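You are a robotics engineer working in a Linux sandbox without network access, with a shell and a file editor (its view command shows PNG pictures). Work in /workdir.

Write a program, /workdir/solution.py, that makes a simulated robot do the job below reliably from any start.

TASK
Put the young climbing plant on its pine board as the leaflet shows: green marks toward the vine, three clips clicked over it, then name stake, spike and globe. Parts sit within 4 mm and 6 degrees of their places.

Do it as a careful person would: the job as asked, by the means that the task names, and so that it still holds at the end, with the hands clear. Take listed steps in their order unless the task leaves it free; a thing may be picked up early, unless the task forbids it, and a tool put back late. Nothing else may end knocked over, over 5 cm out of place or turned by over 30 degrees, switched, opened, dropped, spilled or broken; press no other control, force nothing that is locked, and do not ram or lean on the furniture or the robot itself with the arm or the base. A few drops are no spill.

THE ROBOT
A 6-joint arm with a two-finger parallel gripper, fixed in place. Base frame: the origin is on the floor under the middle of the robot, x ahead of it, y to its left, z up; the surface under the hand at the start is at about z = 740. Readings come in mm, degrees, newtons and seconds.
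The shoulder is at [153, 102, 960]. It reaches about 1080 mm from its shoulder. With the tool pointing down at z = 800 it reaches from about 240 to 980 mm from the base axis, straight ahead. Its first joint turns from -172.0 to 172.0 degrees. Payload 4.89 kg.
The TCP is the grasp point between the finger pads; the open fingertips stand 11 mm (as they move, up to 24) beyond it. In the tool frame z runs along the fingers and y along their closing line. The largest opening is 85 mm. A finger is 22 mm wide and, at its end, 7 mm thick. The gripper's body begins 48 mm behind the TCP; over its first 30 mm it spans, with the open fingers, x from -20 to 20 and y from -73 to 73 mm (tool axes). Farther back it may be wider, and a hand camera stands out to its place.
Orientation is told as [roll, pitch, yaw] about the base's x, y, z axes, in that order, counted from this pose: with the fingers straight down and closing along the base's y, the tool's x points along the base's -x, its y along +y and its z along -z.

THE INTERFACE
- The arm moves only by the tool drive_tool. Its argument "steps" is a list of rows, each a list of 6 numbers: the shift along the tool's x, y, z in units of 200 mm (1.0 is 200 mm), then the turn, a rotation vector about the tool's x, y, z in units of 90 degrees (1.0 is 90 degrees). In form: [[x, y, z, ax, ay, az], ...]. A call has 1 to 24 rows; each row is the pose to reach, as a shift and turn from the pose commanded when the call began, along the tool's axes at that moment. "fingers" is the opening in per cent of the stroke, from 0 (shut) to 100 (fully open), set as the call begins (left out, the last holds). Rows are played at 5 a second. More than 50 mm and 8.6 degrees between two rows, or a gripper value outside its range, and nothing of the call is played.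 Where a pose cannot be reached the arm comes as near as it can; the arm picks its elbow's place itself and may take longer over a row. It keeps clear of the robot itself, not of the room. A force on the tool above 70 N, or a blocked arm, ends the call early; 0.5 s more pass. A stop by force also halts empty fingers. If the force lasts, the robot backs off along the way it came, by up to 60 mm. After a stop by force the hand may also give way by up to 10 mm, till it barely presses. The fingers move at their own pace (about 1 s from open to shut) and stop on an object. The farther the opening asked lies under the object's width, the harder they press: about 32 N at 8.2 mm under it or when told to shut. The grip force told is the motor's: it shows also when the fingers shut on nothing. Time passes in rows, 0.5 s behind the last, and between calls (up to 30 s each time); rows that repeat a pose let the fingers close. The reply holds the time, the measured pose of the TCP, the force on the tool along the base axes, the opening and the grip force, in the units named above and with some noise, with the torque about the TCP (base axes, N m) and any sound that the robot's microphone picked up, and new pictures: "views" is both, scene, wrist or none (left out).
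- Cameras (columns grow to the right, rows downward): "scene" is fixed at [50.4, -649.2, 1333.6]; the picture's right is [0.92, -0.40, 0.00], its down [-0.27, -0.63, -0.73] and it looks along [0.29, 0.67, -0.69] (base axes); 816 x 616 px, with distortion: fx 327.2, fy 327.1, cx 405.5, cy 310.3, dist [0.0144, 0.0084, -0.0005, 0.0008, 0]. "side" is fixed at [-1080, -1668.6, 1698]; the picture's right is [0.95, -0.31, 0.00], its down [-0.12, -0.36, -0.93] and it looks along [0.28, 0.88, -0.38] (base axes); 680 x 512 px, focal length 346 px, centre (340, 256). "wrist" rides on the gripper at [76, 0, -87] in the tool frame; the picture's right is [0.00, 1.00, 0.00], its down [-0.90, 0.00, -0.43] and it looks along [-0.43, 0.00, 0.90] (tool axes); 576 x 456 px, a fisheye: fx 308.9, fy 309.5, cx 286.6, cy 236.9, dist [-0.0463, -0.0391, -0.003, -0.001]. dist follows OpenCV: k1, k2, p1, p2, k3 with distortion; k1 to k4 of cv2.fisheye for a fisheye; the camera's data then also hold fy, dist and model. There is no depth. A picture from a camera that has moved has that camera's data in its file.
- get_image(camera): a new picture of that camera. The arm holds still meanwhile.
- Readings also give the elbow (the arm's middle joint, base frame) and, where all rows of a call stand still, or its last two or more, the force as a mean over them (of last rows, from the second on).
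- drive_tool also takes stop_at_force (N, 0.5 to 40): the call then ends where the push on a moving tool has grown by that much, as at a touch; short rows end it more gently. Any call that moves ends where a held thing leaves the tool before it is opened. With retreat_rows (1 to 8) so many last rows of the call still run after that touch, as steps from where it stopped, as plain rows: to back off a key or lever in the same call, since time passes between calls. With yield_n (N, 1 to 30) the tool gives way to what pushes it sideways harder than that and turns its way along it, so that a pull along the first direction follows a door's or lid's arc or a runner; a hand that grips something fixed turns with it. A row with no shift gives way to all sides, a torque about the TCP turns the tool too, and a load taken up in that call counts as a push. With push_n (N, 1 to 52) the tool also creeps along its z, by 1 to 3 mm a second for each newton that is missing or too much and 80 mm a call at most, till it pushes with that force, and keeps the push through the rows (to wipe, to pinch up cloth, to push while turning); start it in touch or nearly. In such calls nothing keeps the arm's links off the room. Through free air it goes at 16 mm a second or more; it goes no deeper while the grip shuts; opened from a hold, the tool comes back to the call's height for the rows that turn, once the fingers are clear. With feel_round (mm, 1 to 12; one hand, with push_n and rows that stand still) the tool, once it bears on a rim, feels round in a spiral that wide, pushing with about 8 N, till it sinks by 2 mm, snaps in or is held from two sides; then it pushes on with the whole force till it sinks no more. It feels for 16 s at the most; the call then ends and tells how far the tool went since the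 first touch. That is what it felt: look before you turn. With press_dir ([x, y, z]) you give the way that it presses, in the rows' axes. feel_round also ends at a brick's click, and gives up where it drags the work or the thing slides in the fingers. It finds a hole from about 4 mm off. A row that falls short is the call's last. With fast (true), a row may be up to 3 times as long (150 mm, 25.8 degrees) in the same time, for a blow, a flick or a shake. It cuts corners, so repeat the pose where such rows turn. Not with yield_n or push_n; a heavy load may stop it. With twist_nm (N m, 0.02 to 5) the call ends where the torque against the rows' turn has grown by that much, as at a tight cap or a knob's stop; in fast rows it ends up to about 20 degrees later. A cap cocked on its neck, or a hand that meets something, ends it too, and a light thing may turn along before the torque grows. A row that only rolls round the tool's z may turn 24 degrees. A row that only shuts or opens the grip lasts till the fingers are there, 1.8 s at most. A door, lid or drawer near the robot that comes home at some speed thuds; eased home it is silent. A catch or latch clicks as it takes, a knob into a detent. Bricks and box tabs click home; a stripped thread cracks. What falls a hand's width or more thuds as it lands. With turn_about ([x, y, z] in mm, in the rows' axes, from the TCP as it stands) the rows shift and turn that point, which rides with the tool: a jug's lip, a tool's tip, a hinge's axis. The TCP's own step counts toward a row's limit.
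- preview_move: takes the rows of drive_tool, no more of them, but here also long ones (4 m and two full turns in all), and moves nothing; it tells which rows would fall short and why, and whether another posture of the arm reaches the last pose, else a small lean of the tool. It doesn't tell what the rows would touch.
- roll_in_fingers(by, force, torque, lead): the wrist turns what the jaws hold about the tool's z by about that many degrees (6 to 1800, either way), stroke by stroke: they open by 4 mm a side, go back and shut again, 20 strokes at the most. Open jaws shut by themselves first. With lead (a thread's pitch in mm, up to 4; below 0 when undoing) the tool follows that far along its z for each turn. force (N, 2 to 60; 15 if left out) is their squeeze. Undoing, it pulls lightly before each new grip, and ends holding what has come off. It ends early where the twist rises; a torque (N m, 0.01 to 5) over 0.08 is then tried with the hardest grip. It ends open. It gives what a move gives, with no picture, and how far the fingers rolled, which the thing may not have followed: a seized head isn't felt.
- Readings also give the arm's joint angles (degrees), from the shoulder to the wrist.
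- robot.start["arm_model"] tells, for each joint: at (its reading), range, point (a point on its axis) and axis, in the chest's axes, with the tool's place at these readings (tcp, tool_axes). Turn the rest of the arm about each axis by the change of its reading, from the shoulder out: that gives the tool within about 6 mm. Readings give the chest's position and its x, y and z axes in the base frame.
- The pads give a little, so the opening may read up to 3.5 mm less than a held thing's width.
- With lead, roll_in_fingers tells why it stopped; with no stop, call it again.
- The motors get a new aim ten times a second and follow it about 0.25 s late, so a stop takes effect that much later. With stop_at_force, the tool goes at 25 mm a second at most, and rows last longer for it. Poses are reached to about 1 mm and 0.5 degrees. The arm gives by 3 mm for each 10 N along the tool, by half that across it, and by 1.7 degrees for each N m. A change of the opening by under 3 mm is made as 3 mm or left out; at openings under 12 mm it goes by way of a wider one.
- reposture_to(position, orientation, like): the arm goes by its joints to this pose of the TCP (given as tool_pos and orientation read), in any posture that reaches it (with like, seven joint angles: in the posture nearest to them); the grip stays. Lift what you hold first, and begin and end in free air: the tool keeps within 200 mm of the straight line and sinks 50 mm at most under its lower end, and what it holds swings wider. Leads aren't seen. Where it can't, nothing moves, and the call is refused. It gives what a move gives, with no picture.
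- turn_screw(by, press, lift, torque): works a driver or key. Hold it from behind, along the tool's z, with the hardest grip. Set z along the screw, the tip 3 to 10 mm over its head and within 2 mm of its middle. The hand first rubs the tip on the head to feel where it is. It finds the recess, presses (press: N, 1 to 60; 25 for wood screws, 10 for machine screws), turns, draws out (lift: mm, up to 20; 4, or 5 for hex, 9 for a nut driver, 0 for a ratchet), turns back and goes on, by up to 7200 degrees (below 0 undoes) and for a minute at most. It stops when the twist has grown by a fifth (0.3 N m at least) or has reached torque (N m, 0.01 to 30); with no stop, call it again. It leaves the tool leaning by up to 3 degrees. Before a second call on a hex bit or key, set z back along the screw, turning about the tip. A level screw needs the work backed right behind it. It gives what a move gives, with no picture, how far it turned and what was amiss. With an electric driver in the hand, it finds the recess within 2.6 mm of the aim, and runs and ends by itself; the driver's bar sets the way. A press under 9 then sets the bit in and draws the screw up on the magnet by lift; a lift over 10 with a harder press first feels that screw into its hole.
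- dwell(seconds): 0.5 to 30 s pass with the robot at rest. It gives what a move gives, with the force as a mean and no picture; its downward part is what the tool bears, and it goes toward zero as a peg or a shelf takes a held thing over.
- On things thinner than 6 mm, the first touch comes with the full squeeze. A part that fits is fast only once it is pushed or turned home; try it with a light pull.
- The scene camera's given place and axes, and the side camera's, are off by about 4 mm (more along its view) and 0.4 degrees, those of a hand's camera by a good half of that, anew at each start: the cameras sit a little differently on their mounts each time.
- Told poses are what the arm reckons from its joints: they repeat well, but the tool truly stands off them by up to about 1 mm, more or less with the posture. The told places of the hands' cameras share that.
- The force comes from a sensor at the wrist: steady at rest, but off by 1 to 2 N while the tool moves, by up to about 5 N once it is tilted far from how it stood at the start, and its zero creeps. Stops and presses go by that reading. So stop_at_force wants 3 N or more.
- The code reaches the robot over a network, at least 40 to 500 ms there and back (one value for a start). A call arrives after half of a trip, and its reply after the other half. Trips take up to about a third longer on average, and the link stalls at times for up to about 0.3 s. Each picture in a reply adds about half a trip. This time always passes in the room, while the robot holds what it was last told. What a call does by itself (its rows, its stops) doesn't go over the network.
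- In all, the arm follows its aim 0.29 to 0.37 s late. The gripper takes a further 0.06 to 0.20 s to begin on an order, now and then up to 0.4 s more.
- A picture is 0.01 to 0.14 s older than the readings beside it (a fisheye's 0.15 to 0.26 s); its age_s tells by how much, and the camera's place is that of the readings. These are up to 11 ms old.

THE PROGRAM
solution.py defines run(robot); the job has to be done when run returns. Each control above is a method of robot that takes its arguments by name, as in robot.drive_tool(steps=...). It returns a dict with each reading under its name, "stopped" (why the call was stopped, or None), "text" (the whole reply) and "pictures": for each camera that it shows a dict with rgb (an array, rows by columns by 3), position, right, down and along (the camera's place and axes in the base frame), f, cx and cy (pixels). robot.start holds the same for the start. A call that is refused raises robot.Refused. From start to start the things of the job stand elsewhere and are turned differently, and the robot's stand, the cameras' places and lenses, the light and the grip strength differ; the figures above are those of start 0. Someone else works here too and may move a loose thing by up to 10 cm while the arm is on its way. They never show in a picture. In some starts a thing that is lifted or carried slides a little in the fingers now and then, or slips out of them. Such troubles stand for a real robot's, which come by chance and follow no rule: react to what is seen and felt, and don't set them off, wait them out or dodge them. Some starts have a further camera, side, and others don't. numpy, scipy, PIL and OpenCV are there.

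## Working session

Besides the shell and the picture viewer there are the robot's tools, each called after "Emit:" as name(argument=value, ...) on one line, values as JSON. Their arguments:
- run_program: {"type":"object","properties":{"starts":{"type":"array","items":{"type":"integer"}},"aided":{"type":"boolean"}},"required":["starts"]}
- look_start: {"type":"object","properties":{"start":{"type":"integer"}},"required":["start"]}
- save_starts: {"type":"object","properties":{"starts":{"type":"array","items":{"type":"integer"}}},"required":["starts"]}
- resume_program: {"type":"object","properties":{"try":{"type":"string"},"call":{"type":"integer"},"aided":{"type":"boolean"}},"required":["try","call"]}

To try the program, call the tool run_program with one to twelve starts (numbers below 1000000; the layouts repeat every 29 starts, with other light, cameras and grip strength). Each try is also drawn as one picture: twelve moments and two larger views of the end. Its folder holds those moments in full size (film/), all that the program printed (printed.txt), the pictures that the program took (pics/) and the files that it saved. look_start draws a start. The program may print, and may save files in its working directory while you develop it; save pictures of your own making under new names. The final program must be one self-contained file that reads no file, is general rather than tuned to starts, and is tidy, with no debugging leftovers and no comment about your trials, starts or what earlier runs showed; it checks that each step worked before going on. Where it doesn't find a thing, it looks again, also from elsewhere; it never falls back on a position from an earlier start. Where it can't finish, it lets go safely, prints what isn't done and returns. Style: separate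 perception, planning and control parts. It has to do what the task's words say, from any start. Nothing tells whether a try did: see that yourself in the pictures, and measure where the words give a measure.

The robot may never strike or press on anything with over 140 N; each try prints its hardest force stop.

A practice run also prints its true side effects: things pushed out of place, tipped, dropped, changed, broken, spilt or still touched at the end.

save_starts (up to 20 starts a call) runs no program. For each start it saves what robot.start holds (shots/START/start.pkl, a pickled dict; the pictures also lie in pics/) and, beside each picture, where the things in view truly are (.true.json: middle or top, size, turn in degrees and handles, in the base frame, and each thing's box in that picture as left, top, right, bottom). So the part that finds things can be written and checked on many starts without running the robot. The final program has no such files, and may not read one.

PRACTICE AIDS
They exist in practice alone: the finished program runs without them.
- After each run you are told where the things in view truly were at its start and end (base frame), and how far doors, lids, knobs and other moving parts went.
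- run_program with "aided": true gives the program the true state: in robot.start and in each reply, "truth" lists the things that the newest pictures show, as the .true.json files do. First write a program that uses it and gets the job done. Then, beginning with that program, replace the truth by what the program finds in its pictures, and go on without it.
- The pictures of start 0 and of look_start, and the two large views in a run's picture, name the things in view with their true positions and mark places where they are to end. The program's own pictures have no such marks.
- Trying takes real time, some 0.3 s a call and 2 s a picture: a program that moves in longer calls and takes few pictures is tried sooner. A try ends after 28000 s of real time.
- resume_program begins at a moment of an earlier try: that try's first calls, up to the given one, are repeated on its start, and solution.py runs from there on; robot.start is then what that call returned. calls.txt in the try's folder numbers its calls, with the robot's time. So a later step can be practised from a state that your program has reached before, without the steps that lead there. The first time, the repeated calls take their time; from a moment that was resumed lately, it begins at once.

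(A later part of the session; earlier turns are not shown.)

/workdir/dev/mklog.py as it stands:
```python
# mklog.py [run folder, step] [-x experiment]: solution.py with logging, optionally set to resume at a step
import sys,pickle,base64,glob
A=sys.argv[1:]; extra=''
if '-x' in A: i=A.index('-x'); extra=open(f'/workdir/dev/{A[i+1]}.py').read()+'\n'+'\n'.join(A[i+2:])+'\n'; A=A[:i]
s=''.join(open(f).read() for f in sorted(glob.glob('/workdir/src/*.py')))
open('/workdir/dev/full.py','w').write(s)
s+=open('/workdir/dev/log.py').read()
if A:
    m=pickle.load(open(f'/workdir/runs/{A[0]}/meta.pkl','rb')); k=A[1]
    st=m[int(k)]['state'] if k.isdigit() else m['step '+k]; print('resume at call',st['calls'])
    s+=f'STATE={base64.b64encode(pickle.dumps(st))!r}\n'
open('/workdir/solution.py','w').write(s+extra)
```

```bash
cd /workdir && cat src/50_plans.py
```

```text
# ======================================================================================
# Planning: grasps, ways into the pot, and viewpoints
# ======================================================================================

CAMERA_PLACE, CAMERA_AIM = np.array([76.0, 0.0, -87.0]), unit([-0.43, 0.0, 0.903])


class Grasp:
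    """The tool's pose in a part's frame, the openings that go with it, and where the approach begins.

    The fingertips end `over` beyond the point; with a `dip` they press that far on, onto the bench under a thin part.
    """

    def __init__(self, point, over, axes, width, spread, shut=0.0, approach=62, give=2.5, dip=0.0):
        self.pose = Pose(point, axes).backed(Hand.tip_at(width) - over)
        self.width, self.spread, self.shut, self.give, self.dip = width, spread, shut, give, dip
        self.standoff = self.pose.backed(approach) if np.isscalar(approach) else self.pose.shifted(approach)


def board_grasp(side, level, lean, over):
    """The board by its edges from the front or the back, or by its faces from a side."""
    width = 12.0 if side % 180 else 29.9
    return Grasp((0, 0, level), over, tool_axes(side, lean), width, width + 20)


def fallen_plant_grasps():
    """The plant by its stem or by a bare stretch of its vine, from every side on which its leaves leave room."""
    for lean, roll in itertools.product((70, 90, 55), (180, 0)):
        yield Grasp((22, 0, 66.5), 5.2, tool_axes(0, lean, roll), 6.0, 24)
    vine = spaced(VINE, 4.0)
    ways = (45, 6, 0), (70, 6, 0), (70, 6, 180), (90, 6, 180), (90, 6, 0), (45, -3, 0), (90, 1.5, 0), (90, 1.5, 180)
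    for (lean, over, roll), level, side in itertools.product(ways, (124, 198, 256), range(0, 360, 15)):
        grasp = Grasp((36.3, 0, level), over, tool_axes(side, lean, roll), 5.6, 24)
        points = np.vstack([FOLIAGE.points, vine[np.abs(vine[:, 2] - level) > 25]])
        if min(Hand.at(grasp.spread).distance(grasp.pose.backed(by).local(points)).min() for by in (0, 20, 40, 60)) > 5:
            yield grasp


def stake_grasp(yaw, lean):
    """The stake by the edges of its plate."""
    width = 46 * math.cos(math.radians(yaw))
    return Grasp((0, 0, 77), 7, tool_axes(yaw, lean), width, 59, width - 6)


def flat_stake_grasp(level, lean, roll=0):
    """The lying stake by the edges of its plate or its post, with the corners of the pads down on the bench."""
    width, axes = 46.0 if level > 60 else 12.0, tool_axes(0, lean, roll)
    return Grasp((1, 0, level) - 11 * np.sign(axes[0, 0]) * axes[:, 0], 0, axes, width, width + 8, width - 6, dip=1.5)


def tab_grasp(lean, roll=0.0):
    """The clip by its tab, the pads as deep as the bench and the clip's shoulders allow."""
    sine, cosine = math.sin(math.radians(abs(lean))), math.cos(math.radians(lean))
    height = max(-5.7 + 11 * sine, -3.0)
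    if lean > 0:
        back = min(11 * cosine, (7 - height) * cosine / sine)
    else:
        back = 11 * cosine + 12.7 * sine / cosine
    return Grasp((-7.8 - back, 0, height), 0, tool_axes(0, lean, roll), 12.0, 26)


def span_grasp(one, other, lean, roll, short=3.0):
    """The clip between two opposite points of its outline; leaning, the pads' lower corners reach `short` past them."""
    one, other = np.append(one, 0.0), np.append(other, 0.0)
    yaw, width = bearing(other - one) - 90, flat(other - one)
    ahead = np.sign(lean) * (11 * math.cos(math.radians(lean)) - short) * heading(yaw)
    height = max(-5.0 + 11 * math.sin(math.radians(abs(lean))), -2.5)
    point = (one + other) / 2 + ahead + height * Z
    return Grasp(point, 0, tool_axes(yaw, lean, roll), width, width + 12, 25, give=width - 29)


GRASPS = {
    "board": ([Grasp((0, 0, level), 9.5, tool_axes(0, 45), 29.9, 50, approach=approach)
               for level in (170, 185) for approach in (62, (-55, 0, 0))]
              + [board_grasp(side, level, lean, over) for lean, over in ((45, 6), (45, -4.5), (70, 0.5), (90, 4))
                 for level in (175, 250, 120) for side in (0, 180, 90, -90)]),
    "plant": [Grasp((22, 0, 66.5), 5.2, tool_axes(0, lean), 6.0, 24, approach=approach)
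              for approach in ((-60, 0, 40), (-38, 0, 30)) for lean in (45, 38, 30)],
    "clip": [tab_grasp(lean) for lean in (45, 38, 52, 30)],
    "stake": ([stake_grasp(yaw, lean) for yaw in (0, 10, -10) for lean in (55, 45, 65)]
              + [flat_stake_grasp(72, lean) for lean in (75, 45, 65, 55)]),
    "spike": [Grasp((0, 0, 72), over, tool_axes(0, lean), 29.4, 48, 24) for over in (7, 4) for lean in (45, 35)],
    "globe": [Grasp((0, 0, 72), 10, tool_axes(0, lean), 47.6, 66, 43) for lean in (62, 70, 52)],
}
CLIP_DIAGONALS = [((x, -side * y), (21, side * 16.6)) for x, y in ((-2.5, 16.6), (-21, 6)) for side in (1, -1)]
CLIP_LEANS = (0, 20, -20, 40, -40, 52, -52)
STAKE_HOLDS = ((72, 75), (76, 105), (50, 75), (53, 105), (72, 55), (76, 125),
               (53, 125), (76, 142), (72, 40), (30, 105), (30, 130))
ROLLS = (0, 180)
# Grasps that only serve to move a part to a place where it can be taken properly, the surest first.
SHIFTING_GRASPS = {
    "plant": list(fallen_plant_grasps()),
    "clip": ([span_grasp((5, -16.6), (5, 16.6), lean, roll) for lean in CLIP_LEANS for roll in ROLLS]
             + [tab_grasp(lean, roll) for lean in (0, 20, -20, 35, 50) for roll in ROLLS]
             + [span_grasp(*ends, lean, roll) for lean in CLIP_LEANS for ends in CLIP_DIAGONALS for roll in ROLLS]
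             + [span_grasp(*ends, lean, roll, 5.5) for lean in (52, -52) for ends in CLIP_DIAGONALS[2:] for roll in ROLLS]),
    "stake": ([flat_stake_grasp(level, lean, roll) for level, lean in STAKE_HOLDS for roll in ROLLS]
              + [Grasp((0, -13, 74), 6, tool_axes(90, lean, roll), 2.0, 24, give=1.2)
                 for lean in (73, 50, 95, 30, 115) for roll in ROLLS]),
    "spike": [Grasp((0, 0, 67), 7, tool_axes(0, lean, roll), 29.4, 48, 24)
              for lean in (45, 70, 20, 95, 0, 120) for roll in ROLLS],
    "globe": [Grasp((0, 0, 72), 10, tool_axes(0, lean, roll), 47.6, 66, 43)
              for lean in (62, 35, 85, 10, 110, 135) for roll in ROLLS],
}
# Where a small part can be pinched as a last resort: a point, the closing line's heading and rise, and the width.
PINCH_SITES = {
    "clip": ([((-14, 0, 2.5), 90, 0, 12.0), ((4, 0, 2.5), 90, 0, 33.2), ((-14, 0, 0), 0, 90, 14.0)]
             + [site for side in (1, -1) for site in (((15, side * 15, 2.5), 90, 0, 3.3),
                                                      ((7, side * 13.5, 2.5), 0, 0, 28.0), ((2, side * 13, 0), 0, 90, 14.0))]
             + [((*np.add(one, other) / 2, 2.5), bearing(np.subtract(other, one)), 0, flat(np.subtract(other, one)))
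                for one, other in CLIP_DIAGONALS]),
    "stake": [((0, 0, 74), 90, 0, 46.0), ((0, 0, 48), 90, 0, 12.0), ((0, 0, 81), 0, 0, 2.0),
              ((0, 16, 74), 0, 0, 2.0), ((0, -16, 74), 0, 0, 2.0)],
    "spike": [((0, 0, 65), 90, 0, 29.4), ((0, 0, 42), 90, 0, 20.5)],
    "globe": [((0, 0, 72), 90, rise, 47.6) for rise in (0, 25, 45)],
}


@functools.cache
def last_resort_grasps(kind):
    """Pinches with the tips or the corners of the pads, from every side on which the part itself leaves room."""
    grasps = []
    for (side, over), (point, yaw, rise, width) in itertools.product(((0, 5), (7, 4), (-7, 4)), PINCH_SITES.get(kind, [])):
        for lean, roll in itertools.product(range(0, 360, 20), (0, 180)):
            axes = rot_z(yaw - 90) @ rot_x(rise) @ tool_axes(0, lean, roll)
            grasp = Grasp(point + side * axes[:, 0], over, axes, width, width + 7, max(width - 4.6, 0), 45, give=4.0)
            if all(Hand.at(opening).distance(grasp.pose.backed(by).local(BLOBS[kind].points)).min() > gap
                   for opening, by, gap in ((width + 3, 0, 0.5), (grasp.spread, 0, 1.5), (grasp.spread, 20, 1.5))):
                grasps.append(grasp)
    return grasps


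# Poses that count as the same: round parts turned at will, a clip upside down, the stake reversed or tipped in its holder.
STANCES = {name: [Pose(R=rot_z(spin)) for spin in range(0, 360, 15)] for name in ROUND}
STANCES["clip"] = [Pose(), Pose(R=rot_x(180))]
STANCES["stake"] = [Pose((0, 0, 12), rot_x(bank) @ rot_z(turn)) @ Pose((0, 0, -12))
                    for turn in (0, 180) for bank in (0, -6, 6)]


def at(x, y, z, pitch=0.0):
    return Pose((x, y, z), rot_y(pitch))


def slanted(x, y, yaw):
    """A clip's pose beside its seat, from where the tip of its left arm is on the board."""
    return Pose((x - CLIP_HOME, y, 0), rot_z(yaw)) @ Pose((-21, 13.3, 0))


class Entry:
    """A part's way to its seat, as poses in the seat's frame, and the hand's way out.

    The fingers open by `slack` to let go; `nudges` are the shifts with which the opening is felt for; `home` are the
    heights over the seat that count as seated.
    """

    def __init__(self, outside, inside, slack, nudges, retreat=None, home=(-3, 3.5)):
        self.outside, self.inside, self.slack, self.nudges = outside, inside, slack, nudges
        self.retreat, self.home = retreat, home

    def way_out(self, tool, seat):
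        return tool.backed(62) if self.retreat is None else tool.shifted(seat.R @ self.retreat)


AROUND = np.array([(0, 0, 0), (1, 0, 0), (-1, 0, 0), (0, 1, 0), (0, -1, 0), (2, 0, 0), (-2, 0, 0)])
ENTRIES = {
    "board": Entry([at(0, 0, 125), at(0, 0, 88)], [at(0, 0, 70), at(0, 0, -4)], 20, 1.1 * AROUND),
    "plant": Entry([at(-50, 0, 85), at(-2, 0, 58)], [at(-1, 0, 15), at(0, 0, -3)], 14, 2.5 * AROUND),
    "clip": Entry([slanted(-48, -13.3, 0), slanted(-20, -13.3, 0)],
                  [slanted(*step) for step in ((-12, -15.5, 12), (-3.2, -15.5, 12), (-3.2, -11.5, 12), (-3.2, -11.5, 6),
                                               (-3.2, -11.8, 0), (0, -13.3, 0), (6.7, -13.3, 0), (10, -13.3, 0))],
                  14, (0 * Z, 0.9 * Z), (-45, 0, 0)),
    "stake": Entry([at(-35, 0, 62), at(0, 0, 59), at(0, 0, 40)],
                   [at(0, 0, 26), at(-1.6, 0, 12, -1.6), at(-1.6, 0, -4, -2.0)], 7, 2.0 * AROUND),
    "spike": Entry([at(-35, 0, 82), at(0, 0, 79), at(0, 0, 60)],
                   [at(0, 0, 40), at(0, 0, 13)], 8.6, 3.5 * AROUND, home=(-3, 17)),
    "globe": Entry([at(-45, 0, 73), at(-25, 0, 46, -12), at(0, 0, 43, -12)],
                   [at(1, 0, 30, -10), at(0, 0, 24), at(0, 0, -4)], 8.4, 3.0 * AROUND),
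}
STOWING = Entry([at(0, 0, 70), at(0, 0, 42)], [at(0, 0, 20), at(0, 0, -8)], 12, 2.5 * AROUND, home=(-8, 10))
# Where a part stands in its holder on the mat.
STANDS = {"plant": (31, 251, 2), "spike": (40, -190, 4), "globe": (40, -291, 4)}


class Pinch:
    """The tool's pose, in a clip's frame, in which the fingers span the clip's tab and the board's back."""

    def __init__(self, offset, axes, width, standoff):
        self.pose, self.width = Pose(np.add(offset, (-21, 0, 0)), tool_axes(*axes)), width
        self.spread, self.standoff = width + 10, self.pose.backed(standoff)


PINCHES = {"clip 1": Pinch((30.2, 7.2, 6.3), (-124, 56.5, -33.5), 52.2, 80),
           "clip 2": Pinch((29.3, 7.8, 0.8), (-116, 91, 22), 53.4, 55),
           "clip 3": Pinch((30.2, 2.9, 3.2), (-127.5, 73, -26), 53.8, 80)}


def pinch_pose(name, poses):
    """The tool's pose for squeezing a clip that sits loosely in its notch."""
    seat = seat_of(name, poses)
    tab = seat.local(poses[name]((-21, 0, 0))) + (21, 0, 0)
    return seat @ Pose(np.clip(tab, (-4, -1, -2), (0, 1, 1))) @ PINCHES[name].pose


def pinch_standoffs(planner, name, poses):
    """The poses within the arm's reach from which a clip's pinch can be begun, the farthest first."""
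    pinch, seat = PINCHES[name], seat_of(name, poses)
    standoffs = [seat @ pose for pose in (pinch.standoff, pinch.pose.backed(42), pinch.pose.backed(32))]
    return [pose for pose in standoffs if planner.room(pose, pinch.spread, PARTS, plenty=1) > -3]


def finished(pot):
    """The poses of all parts once the job is done."""
    poses = {"pot": pot}
    for name in PARTS[1:]:
        poses[name] = seat_of(name, poses)
    return poses


def entry_room(planner, name, seat, grasp):
    """The arm's room while it seats a part; the hand's place among the potted parts is known to be free."""
    entry = ENTRIES[kind_of(name)]
    tools = [seat @ pose @ grasp.pose for pose in entry.outside + entry.inside[-1:]]
    tools.append(entry.way_out(tools[-1], seat))
    return min(planner.room(tool, grasp.width + entry.slack, PARTS, plenty=25) for tool in tools)


def assembly_room(planner, pot, names=PARTS[1:]):
    """The arm's least room while it puts in the named parts, for a pose of the pot."""
    poses = finished(pot)
    built = planner.supposing(**{name: BLOBS[name].placed(poses[name]) for name in PARTS[:3]})
    least = math.inf
    for name in names:
        least = min(least, entry_room(built, name, poses[name], GRASPS[kind_of(name)][0]))
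        if name in PINCHES:
            pinch = PINCHES[name]
            least = min([least] + [built.room(poses[name] @ pose, pinch.spread, PARTS, plenty=25)
                                   for pose in (pinch.pose, pinch.standoff)])
        if least < 0:
            break
    return least


def stays_in_reach(planner, pot, leeway):
    """Whether the whole job can be reached with room to spare, and still when the pot has turned a little either way."""
    needs = ((0, 2 * leeway), (leeway, 0), (-leeway, 0))
    return all(assembly_room(planner, pot @ Pose(R=rot_z(turn))) > room for turn, room in needs)


def best_pot_yaw(planner, pot):
    """The heading of the pot that lies deepest within those at which the whole job can be reached, and its merit."""
    yaws = bearing(pot.p) + np.arange(56, 132, 3.0)
    rooms = np.clip([assembly_room(planner, Pose.upright(*pot.p, yaw)) for yaw in yaws], -10, 25)
    merit = np.convolve(np.pad(rooms, 3, constant_values=-10), np.array([1, 2, 3, 4, 3, 2, 1]) / 16, "valid")
    best = np.argmax(merit - np.abs(wrap(yaws - pot.yaw)) / 50)
    return float(yaws[best]), float(min(merit[best], rooms[best]))


def best_pot_pose(planner, pot, potted):
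    """A pose of the pot at which the whole job can be reached, shifted from the present one only where need be."""
    planner = planner.supposing(**dict.fromkeys(potted))
    others = [thing for name, thing in planner.things.items() if name != "pot"]
    inward = heading(bearing(pot.p)) * np.sign(730 - flat(pot.p))
    best = (-math.inf, pot)
    for shift in [0 * Z] + [reach * rot_z(swing) @ inward for reach in (35, 70, 105) for swing in (0, 45, -45)]:
        way = [BLOBS["pot"].placed(pot.shifted(share * shift)).points for share in (0.5, 1)]
        on_mat = np.all(np.abs(planner.mat.local(pot.p + shift)[:2]) < np.subtract(MAT_HALF, 55))
        if not shift.any() or on_mat and min(thing.distance(np.vstack(way)).min() for thing in others) > 6:
            yaw, merit = best_pot_yaw(planner, pot.shifted(shift))
            best = max(best, (merit, Pose.upright(*pot.p + shift, yaw)), key=lambda option: option[0])
            if merit > (5 if shift.any() else 8):
                break
    return best[1]


RIM_SPREAD = 28.0
ROOMY = 6.0
LIFTS = (30.0, 45.0, 60.0, 75.0)


def rim_strokes(planner, pot, goal, potted, lean, wanted):
    """Tool poses that move the pot by its rim toward a goal for as long as they have the wanted room, with their least."""
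    shift, turn = pot.gap_to(goal)
    count = max(2, math.ceil(turn / 4), math.ceil(shift / 6))
    stations = [pot.toward(goal, k / count) for k in range(count + 1)]
    tips = 112 + 11 * abs(math.sin(math.radians(lean)))
    for side, first in itertools.product((90, -90), range(0, 360, 15)):
        grasp = Pose(R=rot_z(first)) @ Pose((75, 0, tips), tool_axes(side, lean)).backed(24)
        stroke, least, roll = [], math.inf, None
        for k in range(count + 1):
            tool = stations[k] @ grasp
            q = planner.kin.joints(tool)
            if q is None or roll is not None and abs(q[5] - roll) > 30:
                break
            if k % 3 == 0 or k == count:
                carried = ["pot", *potted] if k else ["pot"]
                room = min(planner.room(pose, RIM_SPREAD, carried) for pose in (tool, tool.backed(55)))
                if room < wanted:
                    break
                least = min(least, room)
            stroke, roll = stroke + [tool], q[5]
        if len(stroke) > 1:
            yield stroke, least


def rim_stroke(planner, pot, goal, potted):
    """The longest stroke toward a goal, with the hand upright or else leaning out from under the leaves; None if none."""
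    for leans, wanted in (((0,), 20), ((40, -40), 6)):
        strokes = [stroke for lean in leans for stroke in rim_strokes(planner, pot, goal, potted, lean, wanted)]
        if strokes:
            return max(strokes, key=lambda option: (len(option[0]), option[1]))[0]
    return None


def upward_of(name, part):
    """The way in which a part comes out of what it stands in."""
    return part.R[:, 2] if name in ("stake", "plant") and part.tilt < 30 else Z


def pick_room(planner, name, part, grasp, ignore=()):
    """The room while the hand closes in on a part and lifts it; the fingertips may come close to the bench."""
    tool, others = part @ grasp.pose, planner.supposing(**{name: None})
    if tool.R[2, 2] > 0.1 or grasp.dip and part.R[2, 0] > -0.9:
        return -math.inf
    if any(others.room(tool.backed(grasp.dip), opening, ignore, plenty=1) < 0.2 for opening in (grasp.width, grasp.spread)):
        return -math.inf
    way = [part @ grasp.standoff, tool, tool.shifted(LIFTS[0] * upward_of(name, part))]
    camera = tool(Hand.at(grasp.spread).camera.corners)[:, 2].min() - MAT_TOP
    return min(camera, others.room_along(way, grasp.spread, ["floor", *ignore], enough=1.0))


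def lift_of(planner, tool, upward, opening):
    """The pose over a grasp in which the loaded hand has most room."""
    poses = [tool.shifted(height * upward) for height in LIFTS]
    rooms = [planner.room(pose, opening, plenty=45) for pose in poses]
    passable = np.minimum.accumulate(rooms) > min(rooms[0], 3) - 1
    return poses[int(np.argmax(np.where(passable, rooms, -math.inf)))]


def pick_options(planner, name, part, grasps, ignore=(), usable=lambda grasp: True, least=2.0):
    """Ways to take a part, best first: its stance, the grasp, and the room that they leave."""
    options = []
    for rank, grasp in enumerate(grasps):
        if sum(room > 8 for *_, room in options) >= 4:
            break
        for stance in STANCES.get(name, [Pose()]):
            room = pick_room(planner, name, part @ stance, grasp, ignore)
            if room > least and usable(grasp):
                q = planner.kin.joints(part @ stance @ grasp.standoff)
                ease = min(np.minimum(q - planner.kin.LOW, planner.kin.HIGH - q).min(), 30)
                oddness = abs(q[5]) / 120 + 6 * rank / max(len(grasps), 10) + 0.4 * (stance.tilt % 180)
                options.append((min(room, 12) + ease / 15 - oddness, stance, grasp, room))
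    return [option[1:] for option in sorted(options, key=lambda option: -option[0])]


def best_room(options):
    return options[0][2] if options else -math.inf


def shifting_options(planner, name, part, desperate=True):
    """Ways to take a part only to move it; the plant only so that it can be stood up, if possible ready to be taken."""
    def options(ready):
        return pick_options(planner, name, part, SHIFTING_GRASPS.get(kind_of(name), []), usable=lambda grasp: (
            name != "plant" or any(standing_seats(planner, name, grasp.pose.inverse(), grasp.width, ready))))

    usual = options(True) or (options(False) if name == "plant" and part.tilt > 30 else [])
    if usual or not desperate:
        return usual
    brushing = planner.supposing(**{other: thing.shrunk(5) for other, thing in planner.things.items()
                                    if other in ("pot", "plant")})
    grasps = last_resort_grasps(kind_of(name))
    return (pick_options(planner, name, part, grasps, least=1.0)
            or pick_options(brushing, name, part, SHIFTING_GRASPS[kind_of(name)] + grasps if grasps else [], least=1.0))


def part_to_shift(planner, name, loose, room):
    """Which of the loose parts to move so that one of them can be taken with more than the present room, if any.

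    A standing stake is the last to be moved, as it can only be laid flat.
    """
    def room_to_shift(world, part):
        return best_room(shifting_options(world, part, loose[part], desperate=False))

    def room_to_get(world):
        to_take = best_room(pick_options(world, name, loose[name], GRASPS[kind_of(name)]))
        return to_take if spared else max(to_take, room_to_shift(world, name))

    own, spared = room_to_shift(planner, name), name == "stake" and loose[name].tilt < 30
    if own >= ROOMY and not spared:
        return name
    present = max(room, room_to_get(planner))
    others = sorted((other for other in loose if other != name), key=lambda other: flat(loose[other].p - loose[name].p))
    for other in [other for other in others if other in CLIPS + ROUND][:3]:
        if min(room_to_get(planner.supposing(**{other: None})), room_to_shift(planner, other)) > present + 2:
            return other
    return name if own > room + 1 or room == own == -math.inf and shifting_options(planner, name, loose[name]) else None


def once_planted(planner, pot):
    """A planner for the time when board and plant stand in the pot."""
    poses = finished(pot)
    return planner.supposing(**{name: BLOBS[name].placed(poses[name]) for name in ("board", "plant")})


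def laying_pose(name, hold, opening):
    """How a held part is let go on the bench: as it rests, or slanted by as much as the hand needs to keep clear."""
    kind, hand = kind_of(name), Hand.at(opening)
    rest = min((RESTS[kind][-1][0] @ stance for stance in STANCES[kind]), key=lambda rest: (rest @ hold.inverse()).R[2, 2])
    lean = heading(bearing((rest @ hold.inverse()).R[:, 2]) + 90)
    for slant in range(0, 61, 12):
        part = Pose(R=rot_vec(slant * lean)) @ rest
        tool = part @ hold.inverse()
        lowest = min(part(BLOBS[kind].points)[:, 2].min(), tool(hand.pad_corners)[:, 2].min() - 0.5)
        if min(tool(hand.corners[len(hand.pad_corners):])[:, 2].min() - 4, tool.backed(242).p[2] - 90) > lowest:
            break
    return part.shifted(-lowest * Z)


def free_spots(planner, pot, name, hold, opening):
    """Poses on the mat where a held part can be laid down and later taken properly, or else at least more easily."""
    kind, now, later = kind_of(name), planner.supposing(), once_planted(planner, pot)
    laid, needed = laying_pose(name, hold, opening), SHAPES[kind].reach + 15
    spots = planner.mat(box_points((-125, -385, 0), (125, 385, 0), 32.0))
    clear = np.min([thing.distance(spots + 7 * Z) for world in (now, later) for thing in world.things.values()], axis=0)
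    far = np.linalg.norm(spots - pot((-170, 0, 0)), axis=1)
    outlying = np.maximum(np.abs(planner.mat.local(spots)[:, :2]) - (70, 300), 0).sum(axis=1)
    order = np.argsort(far / 7 + outlying / 3 + np.abs(np.hypot(*spots.T[:2]) - 620) / 12 - np.minimum(clear, needed + 40))
    proper = GRASPS[kind][-1 if kind == "stake" else 0]
    for grasp, wanted in ((proper, 14), (proper, 8), (SHIFTING_GRASPS[kind][0], 8)):
        for index in order[clear[order] > needed]:
            for turn in (0, 30, -30, 60, -60, 90, -90, 135, -135, 180):
                spot = Pose.upright(*spots[index], bearing(spots[index]) + turn)
                tool = spot @ laid @ hold.inverse()
                way = (tool, tool.shifted(50 * Z), tool.backed(55))
                if (all(now.room(pose, max(opening + 14, 56), ["floor"], plenty=wanted) >= wanted for pose in way)
                        and pick_room(later, name, spot @ RESTS[kind][-1][0], grasp) > wanted):
                    yield spot @ laid
                    break


def standing_seats(planner, name, hold, opening, ready=True):
    """Poses in which a held part can be stood in its holder; if `ready`, so that it can be taken properly from there."""
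    if name not in STANDS:
        return
    empty, place = planner.supposing(**{name: None}), planner.mat(STANDS[name])
    others = [thing for other, thing in empty.things.items() if other in PARTS or flat(thing.centre - place) > 10]
    for turn in sorted(range(-170, 181, 10), key=abs):
        seat = Pose.upright(*place, bearing(place) + turn)
        tools = [seat @ pose @ hold.inverse() for pose in STOWING.outside + [Pose()]]
        way = tools + [tools[-1].backed(62)]
        if (all(empty.room(tool, opening + STOWING.slack, plenty=3) > 2 for tool in way)
                and (not ready or pick_room(empty, name, seat, GRASPS[name][0]) > 4)
                and min(BLOBS[name].placed(seat).least(thing.distance, 10) for thing in others) > 8
                and empty.room_along(way, opening + STOWING.slack, enough=2) > 2):
            yield seat


def withdrawal(planner, tool, opening):
    """The end of a move that swings the fingers down and back, out from under whatever may lean on the hand."""
    along, wrist = tool.R[:, 2], tool.backed(200).p
    axes = rot_vec(Pose(R=tool.R @ TOOL_DOWN).tilt * heading(bearing(along) + 90)) @ tool.R
    hanging = Pose((*wrist[:2], max(wrist[2] - 200, MAT_TOP + 50)), axes)
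    start = min(planner.room(tool, opening) - 2, 6)
    for back, swing in itertools.product((140, 100, 60, 20), (0, 30, -30, 60, -60)):
        goal = hanging.shifted(-back * heading(bearing(along) + swing))
        if planner.room_along([tool, goal, goal], opening, enough=start) >= start:
            return goal
    return None


def shedding_ways(planner):
    """Ways to lay down what hangs on the hand: high over an open part of the mat, down, and aside with a turn."""
    for side, roll in ((90, 60), (-90, -60), (180, 0), (0, 90), (90, -60)):
        for place in planner.mat([(x, y, 70) for y in (260, 320, 200, -260) for x in (-10, -70)]):
            low = Pose(place, tool_axes(planner.mat.yaw))
            way = [low.shifted(290 * Z), low, Pose(place + 120 * heading(planner.mat.yaw + side), low.R @ rot_z(roll))]
            if planner.room_along(way + [way[-1].shifted(170 * Z)], 85, enough=8) >= 8:
                yield way
                break


def overlooks(tool, pot):
    """Whether the hand's camera is high enough to see the soil."""
    return tool(CAMERA_PLACE)[2] > pot.p[2] + SOIL + 45


def viewpoints(planner, target, distance, yaw, lean, opening):
    """Free tool poses from which the camera faces a point, the nearest to the wished one first."""
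    changes = itertools.product((1.0, 1.2, 1.45, 1.8), (0, 20, -20, 45, -45), (0, 12, 24, 36, 50, -15))
    for scale, swing, tilt in sorted(changes, key=lambda c: 70 * (c[0] - 1) + 0.5 * abs(c[1]) + abs(c[2])):
        axes = tool_axes(yaw + swing, lean + tilt)
        pose = Pose(target - axes @ (scale * distance * CAMERA_AIM + CAMERA_PLACE), axes)
        if planner.room(pose, opening, plenty=21) > 20:
            yield pose
```

```bash
cd /workdir; python3 dev/mklog.py
```

```text
(no output)
```

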